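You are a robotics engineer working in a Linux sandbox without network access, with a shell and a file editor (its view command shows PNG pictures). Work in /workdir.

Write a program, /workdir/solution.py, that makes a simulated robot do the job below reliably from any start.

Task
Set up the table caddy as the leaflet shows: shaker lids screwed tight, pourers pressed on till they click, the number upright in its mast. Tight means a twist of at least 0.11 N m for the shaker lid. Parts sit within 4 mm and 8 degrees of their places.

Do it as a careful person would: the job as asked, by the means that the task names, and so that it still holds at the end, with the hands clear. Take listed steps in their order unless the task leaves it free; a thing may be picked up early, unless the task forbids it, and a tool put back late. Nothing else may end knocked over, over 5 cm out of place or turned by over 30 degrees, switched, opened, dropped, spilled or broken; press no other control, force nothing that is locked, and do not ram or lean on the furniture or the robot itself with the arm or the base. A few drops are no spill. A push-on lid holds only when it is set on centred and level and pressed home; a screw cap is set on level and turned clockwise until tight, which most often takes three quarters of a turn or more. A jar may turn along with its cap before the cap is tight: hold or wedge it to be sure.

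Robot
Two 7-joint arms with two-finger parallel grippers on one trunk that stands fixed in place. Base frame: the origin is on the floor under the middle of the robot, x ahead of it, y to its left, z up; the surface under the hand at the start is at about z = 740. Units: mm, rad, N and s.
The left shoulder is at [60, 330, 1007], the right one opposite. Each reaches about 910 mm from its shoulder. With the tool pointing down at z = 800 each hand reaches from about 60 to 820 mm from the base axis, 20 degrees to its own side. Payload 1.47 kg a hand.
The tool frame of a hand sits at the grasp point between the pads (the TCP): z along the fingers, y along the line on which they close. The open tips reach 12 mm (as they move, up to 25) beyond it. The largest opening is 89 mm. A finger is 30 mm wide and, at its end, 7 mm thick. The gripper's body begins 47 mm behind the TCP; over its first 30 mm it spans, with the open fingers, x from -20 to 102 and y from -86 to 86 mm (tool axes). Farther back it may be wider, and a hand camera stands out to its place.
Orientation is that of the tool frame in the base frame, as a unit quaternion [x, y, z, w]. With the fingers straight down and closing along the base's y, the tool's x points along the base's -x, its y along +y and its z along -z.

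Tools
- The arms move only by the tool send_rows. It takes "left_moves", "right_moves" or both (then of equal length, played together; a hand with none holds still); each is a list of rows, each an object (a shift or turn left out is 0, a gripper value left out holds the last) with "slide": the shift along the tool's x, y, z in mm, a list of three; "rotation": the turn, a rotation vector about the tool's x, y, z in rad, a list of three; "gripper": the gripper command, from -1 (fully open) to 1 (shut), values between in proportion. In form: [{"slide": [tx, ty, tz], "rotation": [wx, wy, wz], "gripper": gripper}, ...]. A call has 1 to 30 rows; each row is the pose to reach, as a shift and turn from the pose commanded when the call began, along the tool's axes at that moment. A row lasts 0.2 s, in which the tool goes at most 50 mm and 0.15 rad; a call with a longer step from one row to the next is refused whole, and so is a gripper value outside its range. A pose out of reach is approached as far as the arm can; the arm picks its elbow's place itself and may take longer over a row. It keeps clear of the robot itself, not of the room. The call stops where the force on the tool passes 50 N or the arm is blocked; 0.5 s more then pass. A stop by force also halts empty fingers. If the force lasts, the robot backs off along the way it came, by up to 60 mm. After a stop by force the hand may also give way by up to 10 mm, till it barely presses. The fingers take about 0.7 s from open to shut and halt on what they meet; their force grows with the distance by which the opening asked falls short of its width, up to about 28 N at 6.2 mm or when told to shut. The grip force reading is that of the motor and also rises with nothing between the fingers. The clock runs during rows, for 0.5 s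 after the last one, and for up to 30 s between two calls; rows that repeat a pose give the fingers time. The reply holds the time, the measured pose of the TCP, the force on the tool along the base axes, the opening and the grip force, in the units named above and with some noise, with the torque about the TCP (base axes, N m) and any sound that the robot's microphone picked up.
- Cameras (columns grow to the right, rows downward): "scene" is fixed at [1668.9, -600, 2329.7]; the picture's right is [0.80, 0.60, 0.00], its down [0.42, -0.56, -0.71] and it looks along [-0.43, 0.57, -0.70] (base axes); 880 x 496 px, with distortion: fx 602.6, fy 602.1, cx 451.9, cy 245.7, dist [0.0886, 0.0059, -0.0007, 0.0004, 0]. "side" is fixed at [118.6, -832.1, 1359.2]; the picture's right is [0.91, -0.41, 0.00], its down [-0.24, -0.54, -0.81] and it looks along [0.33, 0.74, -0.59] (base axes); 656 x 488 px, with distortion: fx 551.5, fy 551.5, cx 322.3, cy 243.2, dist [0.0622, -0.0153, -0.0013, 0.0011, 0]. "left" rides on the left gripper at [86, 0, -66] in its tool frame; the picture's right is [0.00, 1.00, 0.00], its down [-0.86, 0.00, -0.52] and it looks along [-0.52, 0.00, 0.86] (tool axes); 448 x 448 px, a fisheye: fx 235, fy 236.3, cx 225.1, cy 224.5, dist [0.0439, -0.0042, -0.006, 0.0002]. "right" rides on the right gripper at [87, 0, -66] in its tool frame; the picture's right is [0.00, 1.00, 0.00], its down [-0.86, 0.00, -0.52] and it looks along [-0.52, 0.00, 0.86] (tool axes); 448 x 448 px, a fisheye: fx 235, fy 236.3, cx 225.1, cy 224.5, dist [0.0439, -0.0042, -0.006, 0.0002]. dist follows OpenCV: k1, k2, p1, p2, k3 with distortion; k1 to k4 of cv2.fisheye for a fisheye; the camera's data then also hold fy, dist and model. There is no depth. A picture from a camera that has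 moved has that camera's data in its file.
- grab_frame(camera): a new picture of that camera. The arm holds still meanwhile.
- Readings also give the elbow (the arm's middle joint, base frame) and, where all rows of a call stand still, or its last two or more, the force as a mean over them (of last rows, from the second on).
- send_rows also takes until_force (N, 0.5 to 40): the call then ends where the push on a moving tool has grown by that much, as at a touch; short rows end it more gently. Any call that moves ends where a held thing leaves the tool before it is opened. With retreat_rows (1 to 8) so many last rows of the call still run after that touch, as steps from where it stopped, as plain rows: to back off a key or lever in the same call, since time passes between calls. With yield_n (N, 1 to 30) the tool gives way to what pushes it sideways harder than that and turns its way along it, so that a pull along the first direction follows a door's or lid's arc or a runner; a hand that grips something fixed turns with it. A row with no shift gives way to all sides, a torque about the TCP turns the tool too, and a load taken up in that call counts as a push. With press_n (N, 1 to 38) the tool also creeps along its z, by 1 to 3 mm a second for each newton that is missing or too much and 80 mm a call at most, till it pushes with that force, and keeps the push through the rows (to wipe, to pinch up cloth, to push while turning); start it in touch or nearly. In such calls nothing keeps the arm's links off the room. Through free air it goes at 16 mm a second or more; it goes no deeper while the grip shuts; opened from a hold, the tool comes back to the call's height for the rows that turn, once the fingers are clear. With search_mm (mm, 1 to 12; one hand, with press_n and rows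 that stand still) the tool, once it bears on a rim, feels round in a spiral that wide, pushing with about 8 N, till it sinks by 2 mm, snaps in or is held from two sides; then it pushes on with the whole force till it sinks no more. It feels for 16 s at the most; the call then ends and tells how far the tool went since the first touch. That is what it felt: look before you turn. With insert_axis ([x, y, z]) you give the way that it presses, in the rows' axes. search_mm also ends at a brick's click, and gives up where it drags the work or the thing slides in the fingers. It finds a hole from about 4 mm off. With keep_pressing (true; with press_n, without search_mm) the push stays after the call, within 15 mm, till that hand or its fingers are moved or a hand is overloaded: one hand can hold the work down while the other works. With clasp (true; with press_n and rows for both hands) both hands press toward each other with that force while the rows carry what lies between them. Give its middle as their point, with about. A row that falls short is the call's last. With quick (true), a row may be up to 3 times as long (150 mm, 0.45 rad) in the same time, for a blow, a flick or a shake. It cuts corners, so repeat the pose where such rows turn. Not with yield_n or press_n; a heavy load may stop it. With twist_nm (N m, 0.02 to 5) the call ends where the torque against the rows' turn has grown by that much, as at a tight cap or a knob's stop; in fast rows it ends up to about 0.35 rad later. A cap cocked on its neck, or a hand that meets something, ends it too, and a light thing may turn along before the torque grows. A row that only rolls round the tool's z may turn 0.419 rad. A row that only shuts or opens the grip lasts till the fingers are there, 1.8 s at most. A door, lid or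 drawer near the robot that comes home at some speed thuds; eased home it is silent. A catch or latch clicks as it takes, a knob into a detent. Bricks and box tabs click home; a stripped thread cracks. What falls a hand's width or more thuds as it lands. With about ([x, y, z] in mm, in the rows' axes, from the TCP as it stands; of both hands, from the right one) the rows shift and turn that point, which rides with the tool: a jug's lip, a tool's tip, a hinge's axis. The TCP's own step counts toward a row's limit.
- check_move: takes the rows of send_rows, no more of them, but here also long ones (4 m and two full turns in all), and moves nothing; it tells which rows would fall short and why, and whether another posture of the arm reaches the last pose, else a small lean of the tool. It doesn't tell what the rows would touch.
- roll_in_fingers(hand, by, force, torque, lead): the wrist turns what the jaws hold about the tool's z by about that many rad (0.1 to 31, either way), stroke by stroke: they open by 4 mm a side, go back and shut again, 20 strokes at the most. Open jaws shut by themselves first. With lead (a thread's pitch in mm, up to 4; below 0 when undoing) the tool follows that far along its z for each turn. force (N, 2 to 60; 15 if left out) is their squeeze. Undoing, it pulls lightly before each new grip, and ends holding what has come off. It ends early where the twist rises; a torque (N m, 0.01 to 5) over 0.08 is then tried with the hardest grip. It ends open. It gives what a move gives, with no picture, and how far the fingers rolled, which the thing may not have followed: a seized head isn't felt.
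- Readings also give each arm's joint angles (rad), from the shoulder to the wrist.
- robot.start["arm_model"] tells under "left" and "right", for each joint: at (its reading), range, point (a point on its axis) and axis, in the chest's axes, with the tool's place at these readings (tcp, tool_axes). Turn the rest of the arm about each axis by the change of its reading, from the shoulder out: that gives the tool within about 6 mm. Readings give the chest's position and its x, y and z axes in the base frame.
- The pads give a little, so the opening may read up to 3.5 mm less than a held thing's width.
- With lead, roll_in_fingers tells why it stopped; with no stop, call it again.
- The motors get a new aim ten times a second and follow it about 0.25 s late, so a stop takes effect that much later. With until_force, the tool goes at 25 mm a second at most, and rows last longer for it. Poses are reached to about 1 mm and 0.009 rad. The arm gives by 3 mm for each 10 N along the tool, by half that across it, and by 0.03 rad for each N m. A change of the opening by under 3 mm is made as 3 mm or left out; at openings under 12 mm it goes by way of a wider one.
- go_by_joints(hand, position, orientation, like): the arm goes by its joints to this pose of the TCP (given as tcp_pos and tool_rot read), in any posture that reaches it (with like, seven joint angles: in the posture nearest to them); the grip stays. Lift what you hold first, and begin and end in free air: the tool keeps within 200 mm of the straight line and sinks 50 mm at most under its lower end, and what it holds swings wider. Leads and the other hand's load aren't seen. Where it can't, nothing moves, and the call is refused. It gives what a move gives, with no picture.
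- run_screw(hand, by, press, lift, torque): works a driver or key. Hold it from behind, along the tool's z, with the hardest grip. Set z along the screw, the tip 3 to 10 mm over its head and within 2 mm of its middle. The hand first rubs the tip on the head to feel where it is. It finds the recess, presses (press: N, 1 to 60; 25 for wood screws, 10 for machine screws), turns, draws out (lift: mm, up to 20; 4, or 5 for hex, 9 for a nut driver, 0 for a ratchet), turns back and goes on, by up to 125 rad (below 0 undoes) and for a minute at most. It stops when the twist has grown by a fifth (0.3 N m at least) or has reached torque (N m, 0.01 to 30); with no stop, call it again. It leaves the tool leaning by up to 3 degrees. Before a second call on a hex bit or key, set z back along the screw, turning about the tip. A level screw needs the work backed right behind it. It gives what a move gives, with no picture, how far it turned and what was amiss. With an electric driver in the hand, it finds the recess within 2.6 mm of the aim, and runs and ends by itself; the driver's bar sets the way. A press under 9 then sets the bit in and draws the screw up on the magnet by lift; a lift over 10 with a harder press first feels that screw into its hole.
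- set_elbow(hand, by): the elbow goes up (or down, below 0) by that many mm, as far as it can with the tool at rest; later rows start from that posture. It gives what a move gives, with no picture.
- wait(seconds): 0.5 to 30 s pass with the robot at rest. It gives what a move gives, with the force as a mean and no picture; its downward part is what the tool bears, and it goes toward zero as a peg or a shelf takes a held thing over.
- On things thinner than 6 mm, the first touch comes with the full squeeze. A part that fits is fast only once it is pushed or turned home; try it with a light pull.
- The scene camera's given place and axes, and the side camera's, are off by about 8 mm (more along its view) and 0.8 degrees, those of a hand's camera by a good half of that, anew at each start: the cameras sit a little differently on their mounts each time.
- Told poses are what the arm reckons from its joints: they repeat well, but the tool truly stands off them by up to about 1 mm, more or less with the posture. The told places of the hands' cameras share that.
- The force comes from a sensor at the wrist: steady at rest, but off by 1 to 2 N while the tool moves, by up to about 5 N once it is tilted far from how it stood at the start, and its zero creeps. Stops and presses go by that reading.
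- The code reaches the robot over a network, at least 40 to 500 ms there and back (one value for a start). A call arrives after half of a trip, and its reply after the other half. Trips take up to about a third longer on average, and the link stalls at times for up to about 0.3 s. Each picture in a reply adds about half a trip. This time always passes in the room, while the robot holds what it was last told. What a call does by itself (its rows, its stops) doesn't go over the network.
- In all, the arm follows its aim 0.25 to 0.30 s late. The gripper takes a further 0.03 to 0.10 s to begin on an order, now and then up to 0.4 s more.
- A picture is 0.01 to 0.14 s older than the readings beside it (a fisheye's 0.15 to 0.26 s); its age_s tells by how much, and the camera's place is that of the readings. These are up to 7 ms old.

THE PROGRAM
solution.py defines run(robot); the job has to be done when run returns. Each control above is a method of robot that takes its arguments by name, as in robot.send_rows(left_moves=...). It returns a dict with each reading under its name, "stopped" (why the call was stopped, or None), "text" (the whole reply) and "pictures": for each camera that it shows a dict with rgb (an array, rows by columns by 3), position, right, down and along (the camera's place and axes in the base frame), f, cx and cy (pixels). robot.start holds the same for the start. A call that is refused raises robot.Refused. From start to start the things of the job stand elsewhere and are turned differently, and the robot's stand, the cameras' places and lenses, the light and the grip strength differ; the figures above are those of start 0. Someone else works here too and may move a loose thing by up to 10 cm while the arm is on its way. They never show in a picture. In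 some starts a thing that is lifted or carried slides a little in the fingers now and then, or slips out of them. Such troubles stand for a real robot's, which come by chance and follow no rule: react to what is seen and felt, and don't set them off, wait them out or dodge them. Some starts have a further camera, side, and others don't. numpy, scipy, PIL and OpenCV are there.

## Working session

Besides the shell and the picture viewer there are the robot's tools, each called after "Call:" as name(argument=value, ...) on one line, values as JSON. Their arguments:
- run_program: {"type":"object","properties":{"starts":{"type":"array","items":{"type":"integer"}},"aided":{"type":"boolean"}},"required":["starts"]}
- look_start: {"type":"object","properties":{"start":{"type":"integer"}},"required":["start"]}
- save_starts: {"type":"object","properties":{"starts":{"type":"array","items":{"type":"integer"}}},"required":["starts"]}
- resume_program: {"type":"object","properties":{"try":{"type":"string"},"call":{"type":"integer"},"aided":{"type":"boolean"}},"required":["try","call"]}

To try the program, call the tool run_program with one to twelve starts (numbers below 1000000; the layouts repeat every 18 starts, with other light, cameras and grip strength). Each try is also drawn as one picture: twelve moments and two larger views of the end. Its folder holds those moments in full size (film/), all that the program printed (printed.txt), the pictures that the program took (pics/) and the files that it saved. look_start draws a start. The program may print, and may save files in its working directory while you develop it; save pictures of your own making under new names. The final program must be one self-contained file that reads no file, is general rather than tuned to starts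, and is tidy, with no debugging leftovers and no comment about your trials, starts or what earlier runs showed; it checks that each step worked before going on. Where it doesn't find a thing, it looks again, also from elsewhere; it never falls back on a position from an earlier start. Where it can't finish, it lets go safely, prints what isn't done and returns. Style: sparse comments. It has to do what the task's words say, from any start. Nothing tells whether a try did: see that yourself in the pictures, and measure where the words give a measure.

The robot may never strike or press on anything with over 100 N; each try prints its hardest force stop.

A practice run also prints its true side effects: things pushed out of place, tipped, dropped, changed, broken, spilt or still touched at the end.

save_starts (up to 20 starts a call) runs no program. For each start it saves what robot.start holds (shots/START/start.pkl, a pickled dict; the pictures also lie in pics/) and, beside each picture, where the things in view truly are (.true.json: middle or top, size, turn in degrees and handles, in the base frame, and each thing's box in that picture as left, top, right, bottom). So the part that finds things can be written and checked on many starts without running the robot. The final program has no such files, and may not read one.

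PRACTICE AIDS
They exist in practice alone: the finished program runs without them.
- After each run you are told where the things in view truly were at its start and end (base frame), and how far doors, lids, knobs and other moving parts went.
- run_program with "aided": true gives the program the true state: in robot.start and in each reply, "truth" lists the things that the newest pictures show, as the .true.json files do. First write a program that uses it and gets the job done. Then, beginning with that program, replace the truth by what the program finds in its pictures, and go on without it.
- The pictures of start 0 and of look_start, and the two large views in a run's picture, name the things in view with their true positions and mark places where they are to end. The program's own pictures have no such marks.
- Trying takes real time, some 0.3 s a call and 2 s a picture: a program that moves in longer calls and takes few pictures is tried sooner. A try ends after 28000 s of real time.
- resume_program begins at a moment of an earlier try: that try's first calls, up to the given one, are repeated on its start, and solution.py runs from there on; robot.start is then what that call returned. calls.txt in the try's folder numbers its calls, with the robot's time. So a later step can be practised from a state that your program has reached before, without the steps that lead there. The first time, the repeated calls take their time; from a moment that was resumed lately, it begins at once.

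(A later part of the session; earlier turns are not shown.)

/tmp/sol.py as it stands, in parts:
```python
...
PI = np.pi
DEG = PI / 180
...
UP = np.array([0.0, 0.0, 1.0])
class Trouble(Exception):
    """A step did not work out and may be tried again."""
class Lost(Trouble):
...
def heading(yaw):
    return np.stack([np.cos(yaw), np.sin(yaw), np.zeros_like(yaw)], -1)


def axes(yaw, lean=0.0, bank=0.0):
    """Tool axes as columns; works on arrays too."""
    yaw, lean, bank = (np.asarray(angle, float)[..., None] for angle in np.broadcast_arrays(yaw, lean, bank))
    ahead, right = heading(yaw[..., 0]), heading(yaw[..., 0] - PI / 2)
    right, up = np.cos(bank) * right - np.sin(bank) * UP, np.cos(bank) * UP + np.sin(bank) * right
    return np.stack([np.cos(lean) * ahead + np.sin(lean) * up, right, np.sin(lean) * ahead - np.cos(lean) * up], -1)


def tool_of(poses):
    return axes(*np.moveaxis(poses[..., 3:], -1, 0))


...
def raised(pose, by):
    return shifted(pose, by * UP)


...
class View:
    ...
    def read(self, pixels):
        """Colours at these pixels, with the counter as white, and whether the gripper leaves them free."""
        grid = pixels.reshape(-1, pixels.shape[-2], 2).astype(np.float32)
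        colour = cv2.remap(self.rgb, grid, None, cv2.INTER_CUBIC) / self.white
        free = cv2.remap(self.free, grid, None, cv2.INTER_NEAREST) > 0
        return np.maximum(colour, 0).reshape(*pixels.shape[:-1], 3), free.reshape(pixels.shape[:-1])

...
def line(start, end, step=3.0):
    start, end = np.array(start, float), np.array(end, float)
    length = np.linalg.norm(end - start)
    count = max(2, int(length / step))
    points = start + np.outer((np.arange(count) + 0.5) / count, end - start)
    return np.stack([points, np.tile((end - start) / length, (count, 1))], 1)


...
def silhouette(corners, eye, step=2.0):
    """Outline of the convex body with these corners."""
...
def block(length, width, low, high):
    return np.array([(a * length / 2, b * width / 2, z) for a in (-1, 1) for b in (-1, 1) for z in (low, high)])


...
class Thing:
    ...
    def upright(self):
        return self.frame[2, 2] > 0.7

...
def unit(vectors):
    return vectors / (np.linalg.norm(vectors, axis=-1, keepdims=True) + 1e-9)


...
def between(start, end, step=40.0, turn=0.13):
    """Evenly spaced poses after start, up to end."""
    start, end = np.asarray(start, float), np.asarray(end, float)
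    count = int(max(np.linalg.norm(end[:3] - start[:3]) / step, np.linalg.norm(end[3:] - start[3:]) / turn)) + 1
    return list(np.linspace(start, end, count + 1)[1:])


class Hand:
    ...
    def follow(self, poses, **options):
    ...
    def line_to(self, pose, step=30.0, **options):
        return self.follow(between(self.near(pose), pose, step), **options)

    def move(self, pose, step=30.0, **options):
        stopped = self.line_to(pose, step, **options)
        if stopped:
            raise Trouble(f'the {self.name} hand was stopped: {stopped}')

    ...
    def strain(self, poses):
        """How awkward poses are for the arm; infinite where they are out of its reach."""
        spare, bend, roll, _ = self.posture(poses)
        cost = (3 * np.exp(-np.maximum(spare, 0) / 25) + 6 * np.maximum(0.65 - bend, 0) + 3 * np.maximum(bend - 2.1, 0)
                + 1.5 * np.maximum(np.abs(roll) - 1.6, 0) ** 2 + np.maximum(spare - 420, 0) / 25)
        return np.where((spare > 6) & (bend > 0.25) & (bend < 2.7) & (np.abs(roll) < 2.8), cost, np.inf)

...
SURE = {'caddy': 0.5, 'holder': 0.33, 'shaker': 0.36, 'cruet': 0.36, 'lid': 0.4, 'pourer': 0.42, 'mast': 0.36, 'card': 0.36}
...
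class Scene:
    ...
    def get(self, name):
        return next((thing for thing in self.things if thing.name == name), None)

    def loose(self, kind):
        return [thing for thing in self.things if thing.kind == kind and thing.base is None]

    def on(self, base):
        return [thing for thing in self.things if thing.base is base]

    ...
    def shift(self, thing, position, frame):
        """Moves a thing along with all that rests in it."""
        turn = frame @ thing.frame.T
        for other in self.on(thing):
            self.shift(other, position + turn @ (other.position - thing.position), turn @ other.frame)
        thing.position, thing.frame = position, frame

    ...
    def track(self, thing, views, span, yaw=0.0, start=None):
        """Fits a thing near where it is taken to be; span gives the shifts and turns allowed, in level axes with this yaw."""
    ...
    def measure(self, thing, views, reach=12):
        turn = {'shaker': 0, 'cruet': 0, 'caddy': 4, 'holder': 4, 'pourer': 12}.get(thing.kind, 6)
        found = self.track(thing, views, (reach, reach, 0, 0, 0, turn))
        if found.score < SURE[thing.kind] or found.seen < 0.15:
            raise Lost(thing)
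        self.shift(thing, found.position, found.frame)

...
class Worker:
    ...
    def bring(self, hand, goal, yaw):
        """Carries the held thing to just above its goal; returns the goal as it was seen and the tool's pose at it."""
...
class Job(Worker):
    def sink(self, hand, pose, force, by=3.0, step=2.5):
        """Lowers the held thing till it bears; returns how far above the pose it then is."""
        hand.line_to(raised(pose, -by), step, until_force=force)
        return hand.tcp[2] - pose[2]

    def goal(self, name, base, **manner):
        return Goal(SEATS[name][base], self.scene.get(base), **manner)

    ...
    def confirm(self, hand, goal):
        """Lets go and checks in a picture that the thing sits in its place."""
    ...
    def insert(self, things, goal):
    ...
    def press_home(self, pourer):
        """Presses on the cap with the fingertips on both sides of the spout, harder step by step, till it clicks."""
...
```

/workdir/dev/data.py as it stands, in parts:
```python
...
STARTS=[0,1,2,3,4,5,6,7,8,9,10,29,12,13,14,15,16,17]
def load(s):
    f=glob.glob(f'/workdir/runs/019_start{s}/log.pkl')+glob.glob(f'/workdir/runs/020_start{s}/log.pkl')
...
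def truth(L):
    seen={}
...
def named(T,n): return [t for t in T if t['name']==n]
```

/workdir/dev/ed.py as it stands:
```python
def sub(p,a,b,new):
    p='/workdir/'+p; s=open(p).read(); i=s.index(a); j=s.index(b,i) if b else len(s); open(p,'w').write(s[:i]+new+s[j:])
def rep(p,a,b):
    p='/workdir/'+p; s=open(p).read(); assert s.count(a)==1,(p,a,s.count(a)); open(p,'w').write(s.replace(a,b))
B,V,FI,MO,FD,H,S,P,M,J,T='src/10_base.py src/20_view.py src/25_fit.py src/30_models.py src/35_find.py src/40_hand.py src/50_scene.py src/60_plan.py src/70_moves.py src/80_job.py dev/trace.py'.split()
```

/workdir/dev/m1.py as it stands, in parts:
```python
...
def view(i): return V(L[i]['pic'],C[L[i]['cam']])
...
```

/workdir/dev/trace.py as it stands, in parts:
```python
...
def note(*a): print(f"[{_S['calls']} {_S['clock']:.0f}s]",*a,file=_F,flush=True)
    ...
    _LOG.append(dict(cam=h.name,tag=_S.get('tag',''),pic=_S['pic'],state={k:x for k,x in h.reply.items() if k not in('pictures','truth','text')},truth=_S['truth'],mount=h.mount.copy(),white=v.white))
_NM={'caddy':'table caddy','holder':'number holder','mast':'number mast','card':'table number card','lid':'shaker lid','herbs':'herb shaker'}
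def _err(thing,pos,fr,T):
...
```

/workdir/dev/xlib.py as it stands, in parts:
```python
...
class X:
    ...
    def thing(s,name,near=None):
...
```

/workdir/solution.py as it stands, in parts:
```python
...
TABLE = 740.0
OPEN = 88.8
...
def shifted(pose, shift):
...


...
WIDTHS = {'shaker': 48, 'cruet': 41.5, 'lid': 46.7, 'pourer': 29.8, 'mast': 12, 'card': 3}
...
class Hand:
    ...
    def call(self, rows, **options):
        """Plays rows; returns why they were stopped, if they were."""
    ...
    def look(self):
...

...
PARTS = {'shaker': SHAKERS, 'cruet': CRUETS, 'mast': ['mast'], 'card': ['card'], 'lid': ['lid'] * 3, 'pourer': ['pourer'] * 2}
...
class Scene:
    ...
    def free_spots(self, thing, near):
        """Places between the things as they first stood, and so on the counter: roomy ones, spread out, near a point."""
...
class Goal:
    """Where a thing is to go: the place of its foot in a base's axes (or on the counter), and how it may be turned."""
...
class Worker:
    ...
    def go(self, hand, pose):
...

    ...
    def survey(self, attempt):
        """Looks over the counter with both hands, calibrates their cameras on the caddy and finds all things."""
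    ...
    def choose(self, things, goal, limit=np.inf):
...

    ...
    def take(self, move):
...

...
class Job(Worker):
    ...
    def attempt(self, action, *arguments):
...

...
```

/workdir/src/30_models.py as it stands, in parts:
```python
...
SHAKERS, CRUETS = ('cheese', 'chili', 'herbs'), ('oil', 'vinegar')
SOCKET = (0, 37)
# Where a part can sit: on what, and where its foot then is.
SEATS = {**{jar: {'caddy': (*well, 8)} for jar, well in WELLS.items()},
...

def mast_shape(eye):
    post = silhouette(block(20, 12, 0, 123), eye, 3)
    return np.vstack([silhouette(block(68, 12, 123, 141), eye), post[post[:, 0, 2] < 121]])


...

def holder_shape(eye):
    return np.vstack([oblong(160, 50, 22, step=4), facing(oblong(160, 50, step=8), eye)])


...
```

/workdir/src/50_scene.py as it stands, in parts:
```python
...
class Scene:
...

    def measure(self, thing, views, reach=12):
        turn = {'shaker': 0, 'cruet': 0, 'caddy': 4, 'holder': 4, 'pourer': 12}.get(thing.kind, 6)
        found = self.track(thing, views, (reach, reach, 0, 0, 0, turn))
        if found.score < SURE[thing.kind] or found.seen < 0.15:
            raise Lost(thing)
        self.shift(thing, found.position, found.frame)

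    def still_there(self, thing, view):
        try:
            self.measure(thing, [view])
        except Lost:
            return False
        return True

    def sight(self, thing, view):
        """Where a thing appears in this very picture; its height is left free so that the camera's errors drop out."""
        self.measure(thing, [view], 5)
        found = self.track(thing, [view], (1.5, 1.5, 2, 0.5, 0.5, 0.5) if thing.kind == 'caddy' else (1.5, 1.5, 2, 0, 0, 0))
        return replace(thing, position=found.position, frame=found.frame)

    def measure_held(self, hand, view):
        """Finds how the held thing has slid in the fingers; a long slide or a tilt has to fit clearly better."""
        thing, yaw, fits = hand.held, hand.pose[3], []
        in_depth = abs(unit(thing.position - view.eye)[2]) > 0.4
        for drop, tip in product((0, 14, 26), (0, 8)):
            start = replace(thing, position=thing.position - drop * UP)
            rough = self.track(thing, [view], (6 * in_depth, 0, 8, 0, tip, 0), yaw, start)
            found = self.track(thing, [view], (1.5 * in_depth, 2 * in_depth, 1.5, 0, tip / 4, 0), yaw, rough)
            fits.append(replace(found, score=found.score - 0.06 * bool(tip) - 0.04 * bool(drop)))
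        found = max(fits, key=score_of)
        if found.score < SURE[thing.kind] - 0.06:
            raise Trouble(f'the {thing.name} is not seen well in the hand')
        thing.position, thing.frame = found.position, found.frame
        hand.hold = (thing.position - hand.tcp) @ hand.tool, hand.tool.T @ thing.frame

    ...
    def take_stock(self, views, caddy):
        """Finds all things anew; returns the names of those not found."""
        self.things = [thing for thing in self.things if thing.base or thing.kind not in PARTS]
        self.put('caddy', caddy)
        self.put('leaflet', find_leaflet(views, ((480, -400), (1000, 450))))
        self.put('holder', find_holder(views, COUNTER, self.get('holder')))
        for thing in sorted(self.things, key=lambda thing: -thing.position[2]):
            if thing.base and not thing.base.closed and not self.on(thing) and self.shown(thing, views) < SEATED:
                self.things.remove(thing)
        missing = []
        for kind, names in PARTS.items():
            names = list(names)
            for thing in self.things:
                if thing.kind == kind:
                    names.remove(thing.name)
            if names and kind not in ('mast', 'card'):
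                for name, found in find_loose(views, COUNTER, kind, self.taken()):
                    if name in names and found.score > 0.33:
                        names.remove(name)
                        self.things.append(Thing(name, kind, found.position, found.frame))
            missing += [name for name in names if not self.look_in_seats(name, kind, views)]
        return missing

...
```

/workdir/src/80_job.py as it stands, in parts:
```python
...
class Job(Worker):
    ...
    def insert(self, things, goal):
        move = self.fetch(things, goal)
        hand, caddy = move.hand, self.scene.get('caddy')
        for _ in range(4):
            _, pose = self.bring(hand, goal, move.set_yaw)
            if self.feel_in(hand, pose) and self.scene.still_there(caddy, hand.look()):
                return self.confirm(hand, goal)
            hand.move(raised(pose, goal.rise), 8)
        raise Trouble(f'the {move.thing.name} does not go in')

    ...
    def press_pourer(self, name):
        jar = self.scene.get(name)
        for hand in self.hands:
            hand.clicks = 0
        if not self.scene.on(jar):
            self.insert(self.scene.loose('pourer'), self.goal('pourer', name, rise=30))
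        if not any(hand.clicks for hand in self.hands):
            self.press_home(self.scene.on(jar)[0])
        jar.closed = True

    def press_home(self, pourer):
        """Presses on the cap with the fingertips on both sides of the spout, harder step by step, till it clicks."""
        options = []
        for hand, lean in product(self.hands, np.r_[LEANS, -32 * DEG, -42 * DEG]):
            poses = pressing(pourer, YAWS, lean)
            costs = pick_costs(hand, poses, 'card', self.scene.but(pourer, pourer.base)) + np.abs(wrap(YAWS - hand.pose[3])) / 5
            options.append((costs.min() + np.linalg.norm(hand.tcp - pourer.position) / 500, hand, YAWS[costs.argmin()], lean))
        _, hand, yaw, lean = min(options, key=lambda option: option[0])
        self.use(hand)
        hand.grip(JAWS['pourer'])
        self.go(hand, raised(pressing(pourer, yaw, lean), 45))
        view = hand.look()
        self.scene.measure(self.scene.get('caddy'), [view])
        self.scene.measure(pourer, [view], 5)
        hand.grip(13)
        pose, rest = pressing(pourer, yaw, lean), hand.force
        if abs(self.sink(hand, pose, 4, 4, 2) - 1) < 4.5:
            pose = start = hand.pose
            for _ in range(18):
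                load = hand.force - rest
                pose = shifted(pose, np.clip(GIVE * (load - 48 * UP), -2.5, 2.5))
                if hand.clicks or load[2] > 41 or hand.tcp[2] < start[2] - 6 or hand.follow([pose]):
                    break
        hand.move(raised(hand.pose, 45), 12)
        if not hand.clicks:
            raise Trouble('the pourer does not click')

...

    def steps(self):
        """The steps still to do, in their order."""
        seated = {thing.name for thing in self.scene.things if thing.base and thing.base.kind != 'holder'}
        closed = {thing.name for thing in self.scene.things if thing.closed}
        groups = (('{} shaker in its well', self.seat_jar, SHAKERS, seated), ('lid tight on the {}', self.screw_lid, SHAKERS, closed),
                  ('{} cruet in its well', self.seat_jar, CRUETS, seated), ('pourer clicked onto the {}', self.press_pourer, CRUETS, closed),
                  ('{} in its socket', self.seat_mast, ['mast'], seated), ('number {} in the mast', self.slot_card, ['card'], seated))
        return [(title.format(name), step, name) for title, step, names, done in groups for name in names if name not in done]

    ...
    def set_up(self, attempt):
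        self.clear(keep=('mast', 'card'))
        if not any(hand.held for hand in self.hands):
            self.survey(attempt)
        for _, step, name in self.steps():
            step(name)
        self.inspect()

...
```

View /workdir/v/a.png

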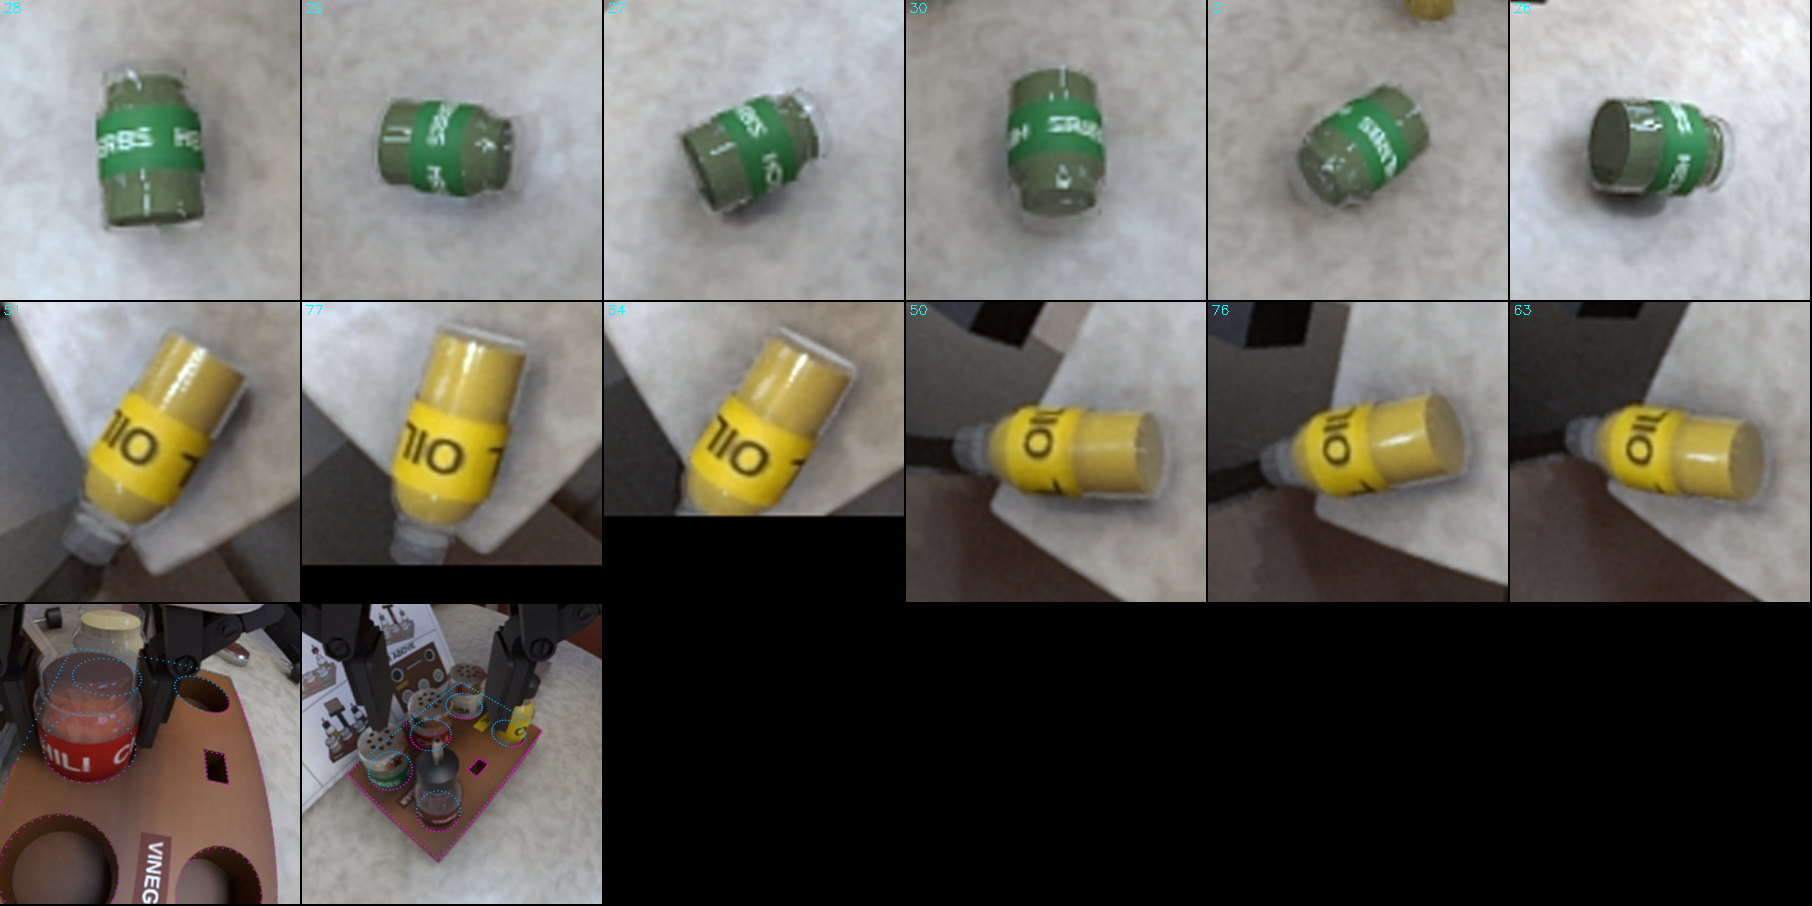

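```bash
cd /workdir/dev; cat > /tmp/e1.py <<'E'
from ed import *
sub(MO,'def mast_shape','def holder_shape','''def end_edges(eye, x, width, heights):
    """The short edges across a flat thing's near end, densely, as they alone tell where it is along its length."""
    x = np.copysign(x, eye[0])
    return [line((x, -width / 2, z), (x, width / 2, z), width / 9) for z in heights if abs(eye[0]) > abs(x) + 2 * abs(eye[1])]


def mast_shape(eye):
    post = silhouette(block(20, 12, 0, 123), eye, 3)
    return np.vstack([silhouette(block(68, 12, 123, 141), eye), post[post[:, 0, 2] < 121],
                      *end_edges(eye, 34, 10, (123, 141)), *end_edges(eye, 10, 10, [0])])


def card_shape(eye):
    return np.vstack([silhouette(block(60, 3, 0, 62), eye), *end_edges(eye, 30, 2, (0, 62))])


''')
rep(MO,"SOCKET = (0, 37)\n","FLAT = ('mast', 'card')\nSOCKET = (0, 37)\n")
sub(S,'    def measure(self','    def still_there','''    def measure(self, thing, views, reach=12):
        """Updates a thing's place; along a slot, the slot tells it better than a picture."""
        turn = {'shaker': 0, 'cruet': 0, 'caddy': 4, 'holder': 4, 'pourer': 12}.get(thing.kind, 6)
        slotted = thing.kind in FLAT and thing.base is not None
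        found = self.track(thing, views, (0 if slotted else reach, reach, 0, 0, 0, turn), thing.yaw)
        as_expected = np.linalg.norm(found.position - thing.position) < 2
        if found.score < SURE[thing.kind] * (0.8 if as_expected else 1) or found.seen < 0.15:
            raise Lost(thing)
        self.shift(thing, found.position, found.frame)

''')
rep(S,"""        self.measure(thing, [view], 5)
        found = self.track(thing, [view], (1.5, 1.5, 2, 0.5""","""        self.measure(thing, [view], 5)
        if thing.kind == 'mast':
            return thing
        found = self.track(thing, [view], (1.5, 1.5, 2, 0.5""")
sub(S,'        in_depth = abs','            fits.append','''        from_above = abs(unit(thing.position - view.eye)[2]) > 0.4
        in_depth = from_above and thing.kind not in FLAT
        for drop, tip in product((0, 14, 26), (0, 8)):
            start = replace(thing, position=thing.position - drop * UP)
            rough = self.track(thing, [view], (6 * in_depth, 0, 8, 0, tip, 0), yaw, start)
            found = self.track(thing, [view], (1.5 * in_depth, 2 * from_above, 1.5, 0, tip / 4, 0), yaw, rough)
''')
for p in S,P,M,J:
    s=open('/workdir/'+p).read().replace("in ('mast', 'card')","in FLAT").replace("keep=('mast', 'card')","keep=FLAT"); open('/workdir/'+p,'w').write(s)
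sub(J,"        if not self.scene.on(jar):\n            self.insert","    def press_home",'''        try:
            if not self.scene.on(jar):
                self.insert(self.scene.loose('pourer'), self.goal('pourer', name, rise=30))
            if not any(hand.clicks for hand in self.hands):
                self.press_home(self.scene.on(jar)[0])
        finally:
            jar.closed = any(hand.clicks for hand in self.hands)

''')
rep(J,"        hand.move(raised(hand.pose, 45), 12)\n        if not hand.clicks","        hand.line_to(raised(hand.pose, 8), 8)\n        hand.move(raised(hand.pose, 40), 12)\n        if not hand.clicks")
sub(J,"        for _ in range(4):\n            seen, pose = self.bring(hand, goal, move.set_yaw)\n            if self.enter_slot","    def steps",'''        for overshoot in 2.5, 5, 0.5, 7:
            seen, pose = self.bring(hand, goal, move.set_yaw)
            if self.enter_slot(hand, seen, pose, overshoot) and self.sink(hand, pose, 3, 4, 1.0) < 5:
                return self.confirm(hand, goal)
            hand.move(raised(hand.pose, 22), 8)
        raise Trouble('the card does not go into the slot')

    def enter_slot(self, hand, goal, pose, overshoot):
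        """Dips one corner of the card into the slot, takes up the mast's play with it and swings the card upright."""
        way = min(1, -1, key=lambda way: hand.strain(pose + [0, 0, 20, 0, way * 14 * DEG]))
        along, across = heading(pose[3]) * way, heading(pose[3] + PI / 2)
        corner = (goal.place - 30 * along - pose[:3]) @ tool_of(pose)

        def tipped(tilt, inset, depth):
            lean = pose[4] + way * tilt * DEG
            place = goal.place + (inset - 30) * along + aside * across + (13 - depth) * UP
            return np.r_[place - axes(pose[3], lean) @ corner, pose[3], lean]

        for aside in 0, 0.9, -0.9, 1.8, -1.8:
            hand.move(tipped(14, 9, -14), 10)
            hand.move(tipped(14, 9, -6), 3)
            aside += (tipped(14, 9, -6)[:3] - hand.tcp) @ across
            if self.sink(hand, tipped(14, 9, 6), 2, 0, 0.8) < 2.5:
                hand.follow(between(tipped(14, 9, 6), tipped(11, -overshoot, 6), 1.5)
                            + between(tipped(11, -overshoot, 6), tipped(0, -overshoot, 6), 0.7), until_force=5)
                return abs(hand.pose[4] - pose[4]) < 1.5 * DEG
        return False

''')
E
PYTHONPATH=.:$PYTHONPATH python3 /tmp/e1.py; cat build.py data.py; cat x2.py | head -30; ls; cat ../runs/032_start0/calls.txt | sed -n '120,126p' | cut -c1-250
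```

```text
import glob,sys
def source(extra=(),upto='99'):
    return ''.join(open(f).read() for f in sorted(glob.glob('/workdir/src/*.py')) if f.split('/')[-1][:2]<=upto)+''.join('\n'+open(f).read() for f in extra)
if __name__=='__main__':
    open('/workdir/solution.py','w').write(source(sys.argv[1:]))
import pickle,glob,numpy as np
from plot_layouts import things
np.set_printoptions(precision=2,suppress=True,linewidth=200)
STARTS=[0,1,2,3,4,5,6,7,8,9,10,29,12,13,14,15,16,17]
def load(s):
    f=glob.glob(f'/workdir/runs/019_start{s}/log.pkl')+glob.glob(f'/workdir/runs/020_start{s}/log.pkl')
    return pickle.load(open(f[0],'rb'))
def truth(L):
    seen={}
    for e in L:
        for t in e['truth'] or []: seen[(t['name'],tuple(t['centre']))]=t
    return list(seen.values())
def named(T,n): return [t for t in T if t['name']==n]
np.set_printoptions(precision=1,suppress=True,linewidth=200)
def run(robot):
    h=Hand(robot,'right'); home=h.pose
    def tr(tag):
        r=robot.grab_frame(camera='right'); cv2.imwrite(tag+'.png',r['pictures']['right']['rgb'][...,::-1])
        print(tag,h.tcp,h.opening,[(t['name'][:3],t['centre'],t['tilt']) for t in r['truth'] if ('oil' in t['name'] or 'pourer' in t['name']) and t['centre'][2]>790])
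    tr('a'); h.grip(44); tr('b')
    h.move(raised(home,45),10); h.grip(12); tr('c')
    top=np.array([667,33,842+19.5]); lean=-42*DEG; yaw=home[3]
    pose=np.r_[top-axes(yaw,lean)@[15,0,fingertip(12)],yaw,lean]
    h.move(raised(pose,8),5); tr('d'); rest=h.force
    print(h.line_to(raised(pose,-4),1.5,until_force=4),h.tcp-pose[:3])
    pose=h.pose
    for _ in range(16):
        load=h.force-rest; print(h.tcp,load,h.reply.get('heard'))
        if h.clicks or load[2]>40: break
        pose=shifted(pose,np.clip(GIVE*(load-46*UP),-2.5,2.5)); h.follow([pose])
    h.move(raised(h.pose,40),10); tr('e')
ba.py
build.py
cam.py
crops.py
data.py
e1.py
e10.py
e11.py
e12.py
e13.py
e14.py
e15.py
e16.py
e17.py
e18.py
e2.py
e3.py
e4.py
e5.py
e6.py
e7.py
e8.py
e9.py
ed.py
f.py
h.py
m1.py
m2.py
mounts.pkl
mounts_ba.pkl
moved.py
plot_layouts.py
survey.py
t_all.py
t_ba.py
t_cal.py
t_jar.py
t_lid.py
t_plan.py
t_rz.py
trace.py
x1.py
x2.py
xlib.py
120 228.6 s send_rows
121 230.5 s send_rows
122 231.0 s check_move
123 232.6 s send_rows
124 234.5 s wait
125 236.8 s send_rows
126 237.2 s check_move
```

```bash
cd /workdir/dev; cat > x3.py <<'E'
def _which(robot):
    c=[t for t in robot.start['truth'] if t['name']=='table caddy'][0]['centre']
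    return min(_CADDY,key=lambda s:np.linalg.norm(np.array(_CADDY[s])-c))
def _drop(job,thing,rng,spot=None,height=None,moving=None):
    spots=job.scene.free_spots(thing,thing.position); spot=spots[0] if spot is None else spot
    goal=Goal(np.r_[spot[:2],thing.position[2]+5],up=thing.frame[2].round(),turns=() if thing.upright and thing.kind not in FLAT else (thing.yaw,),rise=60)
    move=job.choose([thing],goal); hand=move.hand; job.take(move)
    height=rng.uniform(35,140) if height is None else height; moving=rng.random()<.5 if moving is None else moving
    pose=raised(goal.pose(hand.hold,move.set_yaw),height); job.go(hand,pose)
    way=heading(np.float64(rng.uniform(0,2*PI)))*moving
    hand.move(shifted(pose,-25*way)); hand.held=None; thing.base=None
    rows=hand.rows([shifted(pose,(k*22-25)*way) for k in (1,2,3)]); rows[0]['gripper']=1-2*(WIDTHS[thing.kind]+12)/OPEN
    hand.call(rows); thing.position=np.r_[spot[:2],thing.position[2]-height-5]
    hand.move(raised(hand.pose,50)); v=hand.look()
    n=_NM.get(thing.name,thing.name if thing.kind=='pourer' else thing.name+' '+thing.kind); c=[t for t in v.truth if t['name']==n]
    t=min(c,key=lambda t:np.linalg.norm(np.array(t['centre'])[:2]-spot[:2])) if c else None
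    note('DROP',thing.name,'h %.0f'%height,moving,spot,t and (t['centre'],t['tilt'],t['yaw']))
    if t: thing.position=np.r_[t['centre'][:2],TABLE]
def drops(robot):
    job=Job(robot); job.survey(0); rng=np.random.default_rng(int(abs(job.scene.get('caddy').position[0])))
    for thing in sorted([t for t in job.scene.things if t.kind in PARTS],key=lambda t:['lid','pourer','card','mast','shaker','cruet'].index(t.kind)):
        try: _drop(job,thing,rng)
        except Exception as e: note('SKIP',thing.name,repr(e)); job.attempt(job.clear)
    note('SURVEY',len(_LOG)); job.attempt(job.survey,0)
_whole=_run
def _run(robot): (drops if _which(robot) in _DROPS else _whole)(robot)
E
python3 - <<'E'
from data import *
open('starts.py','w').write('_CADDY='+repr({s%18:named(truth(load(s)),'table caddy')[0]['centre'] for s in STARTS})+'\n')
E
cat starts.py; echo "_DROPS=(2,5,7)" > /tmp/d.py; cd ..; python3 dev/build.py dev/trace.py dev/starts.py /tmp/d.py dev/x3.py; python3 -c "import ast;ast.parse(open('solution.py').read())"; (nohup sh -c 'sleep 240; for i in 1 2 3; do top -b -n 1 | head -16; sleep 200; done' > /tmp/top.txt 2>&1 &)
```

```text
_CADDY={0: [349.0, -108.0, 756.0], 1: [629.0, -37.0, 756.0], 2: [580.0, 44.0, 756.0], 3: [498.0, -48.0, 756.0], 4: [419.0, -40.0, 756.0], 5: [529.0, -35.0, 756.0], 6: [641.0, -28.0, 756.0], 7: [555.0, 10.0, 756.0], 8: [644.0, 13.0, 756.0], 9: [672.0, -42.0, 756.0], 10: [513.0, -77.0, 756.0], 11: [691.0, -72.0, 756.0], 12: [581.0, -135.0, 756.0], 13: [669.0, 117.0, 756.0], 14: [660.0, -37.0, 756.0], 15: [455.0, -55.0, 756.0], 16: [525.0, -142.0, 756.0], 17: [651.0, -31.0, 756.0]}
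```

Call:
run_program(starts=[2,5,7,1,3,4], aided=true)

```text
start 2: the program ran to its end; ended at 475 s after 328 calls; force stops 0; side effects: none; picture: runs/033_start2/film.png
truly, at the start (base frame, mm): table caddy middle [580.0, 44.0, 756.0], turned 3.0 degrees; cheese shaker middle [564.0, -154.0, 777.0], turned 171.0 degrees; chili shaker middle [623.0, 349.0, 777.0], turned -175.0 degrees; herb shaker middle [654.0, -143.0, 777.0], turned 123.0 degrees; oil cruet middle [704.0, 274.0, 793.0], turned 93.0 degrees; vinegar cruet middle [753.0, 166.0, 793.0], turned -63.0 degrees; number mast middle [719.0, -248.0, 815.0], turned -79.0 degrees; table number card middle [735.0, -332.0, 776.0], turned -79.0 degrees; shaker lid middle [504.0, -320.0, 749.0], turned -142.0 degrees; shaker lid middle [501.0, -416.0, 749.0], turned -140.0 degrees; shaker lid middle [610.0, -361.0, 749.0], turned 131.0 degrees; pourer middle [530.0, -247.0, 755.0], turned 161.0 degrees; pourer middle [746.0, -98.0, 755.0], turned -55.0 degrees
truly, at the end (base frame, mm): table caddy middle [580.0, 44.0, 756.0], turned 3.0 degrees; cheese shaker middle [569.0, -183.0, 777.0], turned -165.0 degrees; chili shaker middle [630.0, 174.0, 777.0], turned -174.0 degrees; herb shaker middle [634.0, -112.0, 777.0], turned 119.0 degrees; oil cruet middle [671.0, 270.0, 793.0], turned 90.0 degrees; vinegar cruet middle [785.0, 83.0, 761.0], turned 175.0 degrees; number mast middle [509.0, -266.0, 810.0], turned -80.0 degrees; table number card middle [735.0, -332.0, 776.0], turned -79.0 degrees; shaker lid middle [595.0, -326.0, 749.0], turned 96.0 degrees; shaker lid middle [646.0, -252.0, 749.0], turned 66.0 degrees; shaker lid middle [569.0, -373.0, 749.0],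 turned 128.0 degrees; pourer middle [629.0, -286.0, 751.0], turned 81.0 degrees; pourer middle [735.0, -108.0, 751.0], turned -32.0 degrees; number holder middle [727.0, -292.0, 751.0], turned -79.0 degrees; portion collar middle [540.0, 480.0, 746.0], turned -90.0 degrees; portion collar middle [540.0, 545.0, 746.0], turned -90.0 degrees
Trouble: not found: mast, lid, lid

start 5: the program ran to its end; ended at 556 s after 342 calls; force stops 0; side effects: tc chili was dropped, not set down; tc oil was dropped, not set down; tc vinegar was dropped, not set down; tc cheese was dropped, not set down; picture: runs/033_start5/film.png
truly, at the start (base frame, mm): table caddy middle [529.0, -35.0, 756.0], turned -5.0 degrees; cheese shaker middle [465.0, 223.0, 777.0], turned 91.0 degrees; chili shaker middle [600.0, 302.0, 777.0], turned -168.0 degrees; herb shaker middle [455.0, 112.0, 777.0], turned -141.0 degrees; oil cruet middle [364.0, 71.0, 793.0], turned -53.0 degrees; vinegar cruet middle [615.0, 152.0, 793.0], turned 76.0 degrees; number mast middle [619.0, -263.0, 815.0], turned -84.0 degrees; table number card middle [628.0, -348.0, 776.0], turned -84.0 degrees; shaker lid middle [411.0, -302.0, 749.0], turned -172.0 degrees; shaker lid middle [720.0, -290.0, 749.0], turned 153.0 degrees; shaker lid middle [413.0, -388.0, 749.0], turned 9.0 degrees; pourer middle [427.0, -187.0, 755.0], turned 160.0 degrees; pourer middle [487.0, -321.0, 755.0], turned -170.0 degrees; number holder middle [623.0, -308.0, 751.0], turned -84.0 degrees
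truly, at the end (base frame, mm): table caddy middle [529.0, -35.0, 756.0], turned -5.0 degrees; cheese shaker middle [515.0, 198.0, 764.0], turned -141.0 degrees; chili shaker middle [582.0, 216.0, 777.0], turned -168.0 degrees; herb shaker middle [416.0, 150.0, 764.0], turned -117.0 degrees; oil cruet middle [470.0, 72.0, 793.0], turned -44.0 degrees; vinegar cruet middle [601.0, 130.0, 793.0], turned 77.0 degrees; number mast middle [530.0, -256.0, 811.0], turned -84.0 degrees; table number card middle [508.0, -359.0, 752.0], turned -64.0 degrees; shaker lid middle [429.0, -252.0, 749.0], turned 167.0 degrees; shaker lid middle [545.0, -136.0, 749.0], turned -123.0 degrees; shaker lid middle [489.0, -406.0, 749.0], turned 2.0 degrees; pourer middle [406.0, -149.0, 751.0], turned 77.0 degrees; pourer middle [467.0, -261.0, 751.0], turned 112.0 degrees; number holder middle [624.0, -308.0, 751.0], turned -86.0 degrees; portion collar middle [440.0, 480.0, 746.0], turned -90.0 degrees; portion collar middle [440.0, 545.0, 746.0], turned -90.0 degrees

start 7: the program ran to its end; ended at 496 s after 334 calls; force stops 0; side effects: none; picture: runs/033_start7/film.png
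truly, at the start (base frame, mm): table caddy middle [555.0, 10.0, 756.0], turned 152.0 degrees; cheese shaker middle [512.0, 208.0, 777.0], turned 1.0 degrees; chili shaker middle [686.0, 284.0, 777.0], turned -38.0 degrees; herb shaker middle [658.0, 205.0, 777.0], turned -74.0 degrees; oil cruet middle [737.0, 82.0, 793.0], turned -31.0 degrees; vinegar cruet middle [741.0, -21.0, 793.0], turned 54.0 degrees; number mast middle [716.0, -255.0, 815.0], turned -91.0 degrees; table number card middle [715.0, -340.0, 776.0], turned -91.0 degrees; shaker lid middle [619.0, -186.0, 749.0], turned -92.0 degrees; shaker lid middle [849.0, -277.0, 749.0], turned -2.0 degrees; shaker lid middle [697.0, -474.0, 749.0], turned 106.0 degrees; pourer middle [604.0, -290.0, 755.0], turned -43.0 degrees; pourer middle [478.0, -166.0, 755.0], turned -38.0 degrees; number holder middle [716.0, -300.0, 751.0], turned -91.0 degrees
truly, at the end (base frame, mm): table caddy middle [555.0, 10.0, 756.0], turned 152.0 degrees; cheese shaker middle [446.0, 261.0, 764.0], turned -151.0 degrees; chili shaker middle [657.0, 91.0, 764.0], turned 29.0 degrees; herb shaker middle [754.0, 229.0, 764.0], turned -96.0 degrees; oil cruet middle [642.0, 211.0, 793.0], turned -71.0 degrees; vinegar cruet middle [534.0, 140.0, 760.0], turned -83.0 degrees; number mast middle [614.0, -373.0, 746.0], turned -151.0 degrees; table number card middle [546.0, -362.0, 771.0], turned -90.0 degrees; shaker lid middle [558.0, -142.0, 749.0], turned 78.0 degrees; shaker lid middle [733.0, -127.0, 749.0], turned 106.0 degrees; shaker lid middle [722.0, -461.0, 749.0], turned 15.0 degrees; pourer middle [555.0, -197.0, 751.0], turned -151.0 degrees; pourer middle [528.0, -169.0, 751.0], turned 4.0 degrees; number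 holder middle [716.0, -300.0, 751.0], turned -91.0 degrees; portion collar middle [540.0, 480.0, 746.0], turned -90.0 degrees; portion collar middle [540.0, 545.0, 746.0], turned -90.0 degrees
Trouble: not found: mast, card, lid, lid, lid

start 1: the program ran to its end; ended at 2238 s after 1297 calls; force stops 0; side effects: none; picture: runs/033_start1/film.png
truly, at the start (base frame, mm): table caddy middle [629.0, -37.0, 756.0], turned -91.0 degrees; cheese shaker middle [749.0, -54.0, 777.0], turned 104.0 degrees; chili shaker middle [596.0, 263.0, 777.0], turned 101.0 degrees; herb shaker middle [720.0, 145.0, 777.0], turned 130.0 degrees; oil cruet middle [488.0, -92.0, 793.0], turned 13.0 degrees; vinegar cruet middle [559.0, 170.0, 793.0], turned -119.0 degrees; number mast middle [722.0, -267.0, 815.0], turned -110.0 degrees; table number card middle [693.0, -346.0, 776.0], turned -110.0 degrees; shaker lid middle [441.0, 86.0, 749.0], turned -144.0 degrees; shaker lid middle [574.0, -315.0, 749.0], turned 63.0 degrees; shaker lid middle [483.0, -210.0, 749.0], turned -44.0 degrees; pourer middle [466.0, -442.0, 755.0], turned -171.0 degrees; pourer middle [572.0, -199.0, 755.0], turned -145.0 degrees; number holder middle [707.0, -309.0, 751.0], turned -110.0 degrees
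truly, at the end (base frame, mm): table caddy middle [630.0, -37.0, 756.0], turned -90.0 degrees; cheese shaker middle [595.0, 32.0, 785.0], turned 52.0 degrees; chili shaker middle [593.0, -36.0, 785.0], turned -82.0 degrees; herb shaker middle [593.0, -105.0, 785.0], turned 79.0 degrees; oil cruet middle [668.0, 31.0, 801.0], turned 13.0 degrees; vinegar cruet middle [667.0, -105.0, 801.0], turned -159.0 degrees; number mast middle [722.0, -267.0, 815.0], turned -110.0 degrees; table number card middle [693.0, -346.0, 776.0], turned -110.0 degrees; shaker lid middle [595.0, 32.0, 819.0], turned 14.0 degrees; shaker lid middle [593.0, -36.0, 819.0], turned 88.0 degrees; shaker lid middle [593.0, -105.0, 819.0], turned -100.0 degrees; pourer middle [668.0, 31.0, 863.0], turned 157.0 degrees; pourer middle [489.0, -99.0, 751.0], turned 86.0 degrees; portion collar middle [540.0, 480.0, 746.0], turned -90.0 degrees; portion collar middle [540.0, 545.0, 746.0], turned -90.0 degrees; guide bush middle [550.0, 620.0, 747.0], turned -90.0 degrees
Trouble: the chili is not where it was
Trouble: the pourer is not where it was
Trouble: the pourer does not go in
Trouble: the pourer does not go in
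Trouble: the pourer does not go in
Trouble: the pourer is not where it was
Trouble: the pourer does not go in
Trouble: the pourer does not go in
Not done: pourer clicked onto the vinegar; mast in its socket; number card in the mast; final check

start 3: the program ran to its end; ended at 1224 s after 661 calls; force stops 0; side effects: none; picture: runs/033_start3/film.png
truly, at the start (base frame, mm): table caddy middle [498.0, -48.0, 756.0], turned 88.0 degrees; cheese shaker middle [489.0, 168.0, 777.0], turned 15.0 degrees; chili shaker middle [412.0, 196.0, 777.0], turned -75.0 degrees; herb shaker middle [283.0, 123.0, 777.0], turned 125.0 degrees; oil cruet middle [359.0, 62.0, 793.0], turned 22.0 degrees; vinegar cruet middle [310.0, 210.0, 793.0], turned 14.0 degrees; number mast middle [505.0, -220.0, 815.0], turned -90.0 degrees; table number card middle [505.0, -305.0, 776.0], turned -90.0 degrees; shaker lid middle [330.0, -439.0, 749.0], turned -76.0 degrees; shaker lid middle [376.0, -269.0, 749.0], turned 50.0 degrees; shaker lid middle [328.0, -33.0, 749.0], turned 146.0 degrees; pourer middle [269.0, -279.0, 755.0], turned -43.0 degrees; pourer middle [627.0, -269.0, 755.0], turned 25.0 degrees; number holder middle [505.0, -265.0, 751.0], turned -90.0 degrees; caddy leaflet middle [688.0, 18.0, 873.0], turned -91.0 degrees
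truly, at the end (base frame, mm): table caddy middle [499.0, -49.0, 756.0], turned 89.0 degrees; cheese shaker middle [533.0, -117.0, 785.0], turned -35.0 degrees; chili shaker middle [533.0, -49.0, 785.0], turned -114.0 degrees; herb shaker middle [534.0, 19.0, 785.0], turned 31.0 degrees; oil cruet middle [462.0, -115.0, 801.0], turned 21.0 degrees; vinegar cruet middle [464.0, 20.0, 801.0], turned 15.0 degrees; number mast middle [463.0, -49.0, 818.0], turned -91.0 degrees; table number card middle [461.0, -50.0, 907.0], turned -91.0 degrees; shaker lid middle [534.0, 19.0, 819.0], turned 149.0 degrees; shaker lid middle [533.0, -117.0, 819.0], turned 140.0 degrees; shaker lid middle [533.0, -49.0, 819.0], turned -53.0 degrees; pourer middle [462.0, -115.0, 863.0], turned 130.0 degrees; pourer middle [464.0, 20.0, 863.0], turned 121.0 degrees; portion collar middle [340.0, 480.0, 746.0], turned -90.0 degrees; portion collar middle [340.0, 545.0, 746.0], turned -90.0 degrees; pump knob middle [440.0, 435.0, 751.0], turned -90.0 degrees
Trouble: the lid is not where it was

start 4: the program ran to its end; ended at 1604 s after 999 calls; force stops 0; side effects: none; picture: runs/033_start4/film.png
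truly, at the start (base frame, mm): table caddy middle [419.0, -40.0, 756.0], turned -150.0 degrees; cheese shaker middle [293.0, 213.0, 777.0], turned 8.0 degrees; chili shaker middle [376.0, 370.0, 777.0], turned -93.0 degrees; herb shaker middle [448.0, 259.0, 777.0], turned 90.0 degrees; oil cruet middle [361.0, 131.0, 793.0], turned -132.0 degrees; vinegar cruet middle [508.0, 146.0, 793.0], turned 117.0 degrees; number mast middle [430.0, -216.0, 815.0], turned -80.0 degrees; table number card middle [444.0, -300.0, 776.0], turned -80.0 degrees; shaker lid middle [300.0, -251.0, 749.0], turned 151.0 degrees; shaker lid middle [420.0, -445.0, 749.0], turned 55.0 degrees; shaker lid middle [630.0, -216.0, 749.0], turned -75.0 degrees; pourer middle [525.0, -316.0, 755.0], turned -115.0 degrees; pourer middle [303.0, -398.0, 755.0], turned -170.0 degrees; caddy leaflet middle [678.0, 62.0, 873.0], turned -88.0 degrees; number holder middle [437.0, -260.0, 751.0], turned -80.0 degrees
truly, at the end (base frame, mm): table caddy middle [420.0, -41.0, 756.0], turned -151.0 degrees; cheese shaker middle [462.0, 22.0, 785.0], turned -13.0 degrees; chili shaker middle [404.0, -11.0, 785.0], turned -95.0 degrees; herb shaker middle [344.0, -44.0, 785.0], turned 85.0 degrees; oil cruet middle [497.0, -40.0, 801.0], turned -131.0 degrees; vinegar cruet middle [379.0, -107.0, 801.0], turned 118.0 degrees; number mast middle [430.0, -216.0, 815.0], turned -80.0 degrees; table number card middle [444.0, -300.0, 776.0], turned -80.0 degrees; shaker lid middle [462.0, 22.0, 819.0], turned -29.0 degrees; shaker lid middle [344.0, -44.0, 819.0], turned -53.0 degrees; shaker lid middle [404.0, -11.0, 819.0], turned -118.0 degrees; pourer middle [497.0, -40.0, 863.0], turned 107.0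 degrees; pourer middle [360.0, -411.0, 755.0], turned 9.0 degrees; portion collar middle [340.0, 480.0, 746.0], turned -90.0 degrees; portion collar middle [340.0, 545.0, 746.0], turned -90.0 degrees; pump knob middle [440.0, 435.0, 751.0], turned -90.0 degrees
Trouble: the cheese is not where it was
Trouble: the cheese is not where it was
Trouble: the pourer does not go in
Trouble: the right hand was stopped: stopped in row 8 (right hand): the arm was blocked (forearm on something outside); the commanded pose is now the measured one
Trouble: the right hand was stopped: stopped in row 9 (right hand): the arm was blocked; the commanded pose is now the measured one
Trouble: the right hand was stopped: stopped in row 19 (right hand): the arm was blocked (forearm on something outside); the commanded pose is now the measured one
Trouble: the right hand was stopped: stopped in row 8 (right hand): the arm was blocked (forearm on something outside); the commanded pose is now the measured one
Trouble: the right hand was stopped: stopped in row 8 (right hand): the arm was blocked (forearm on something outside); the commanded pose is now the measured one
Not done: pourer clicked onto the vinegar; mast in its socket; number card in the mast; final check
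```

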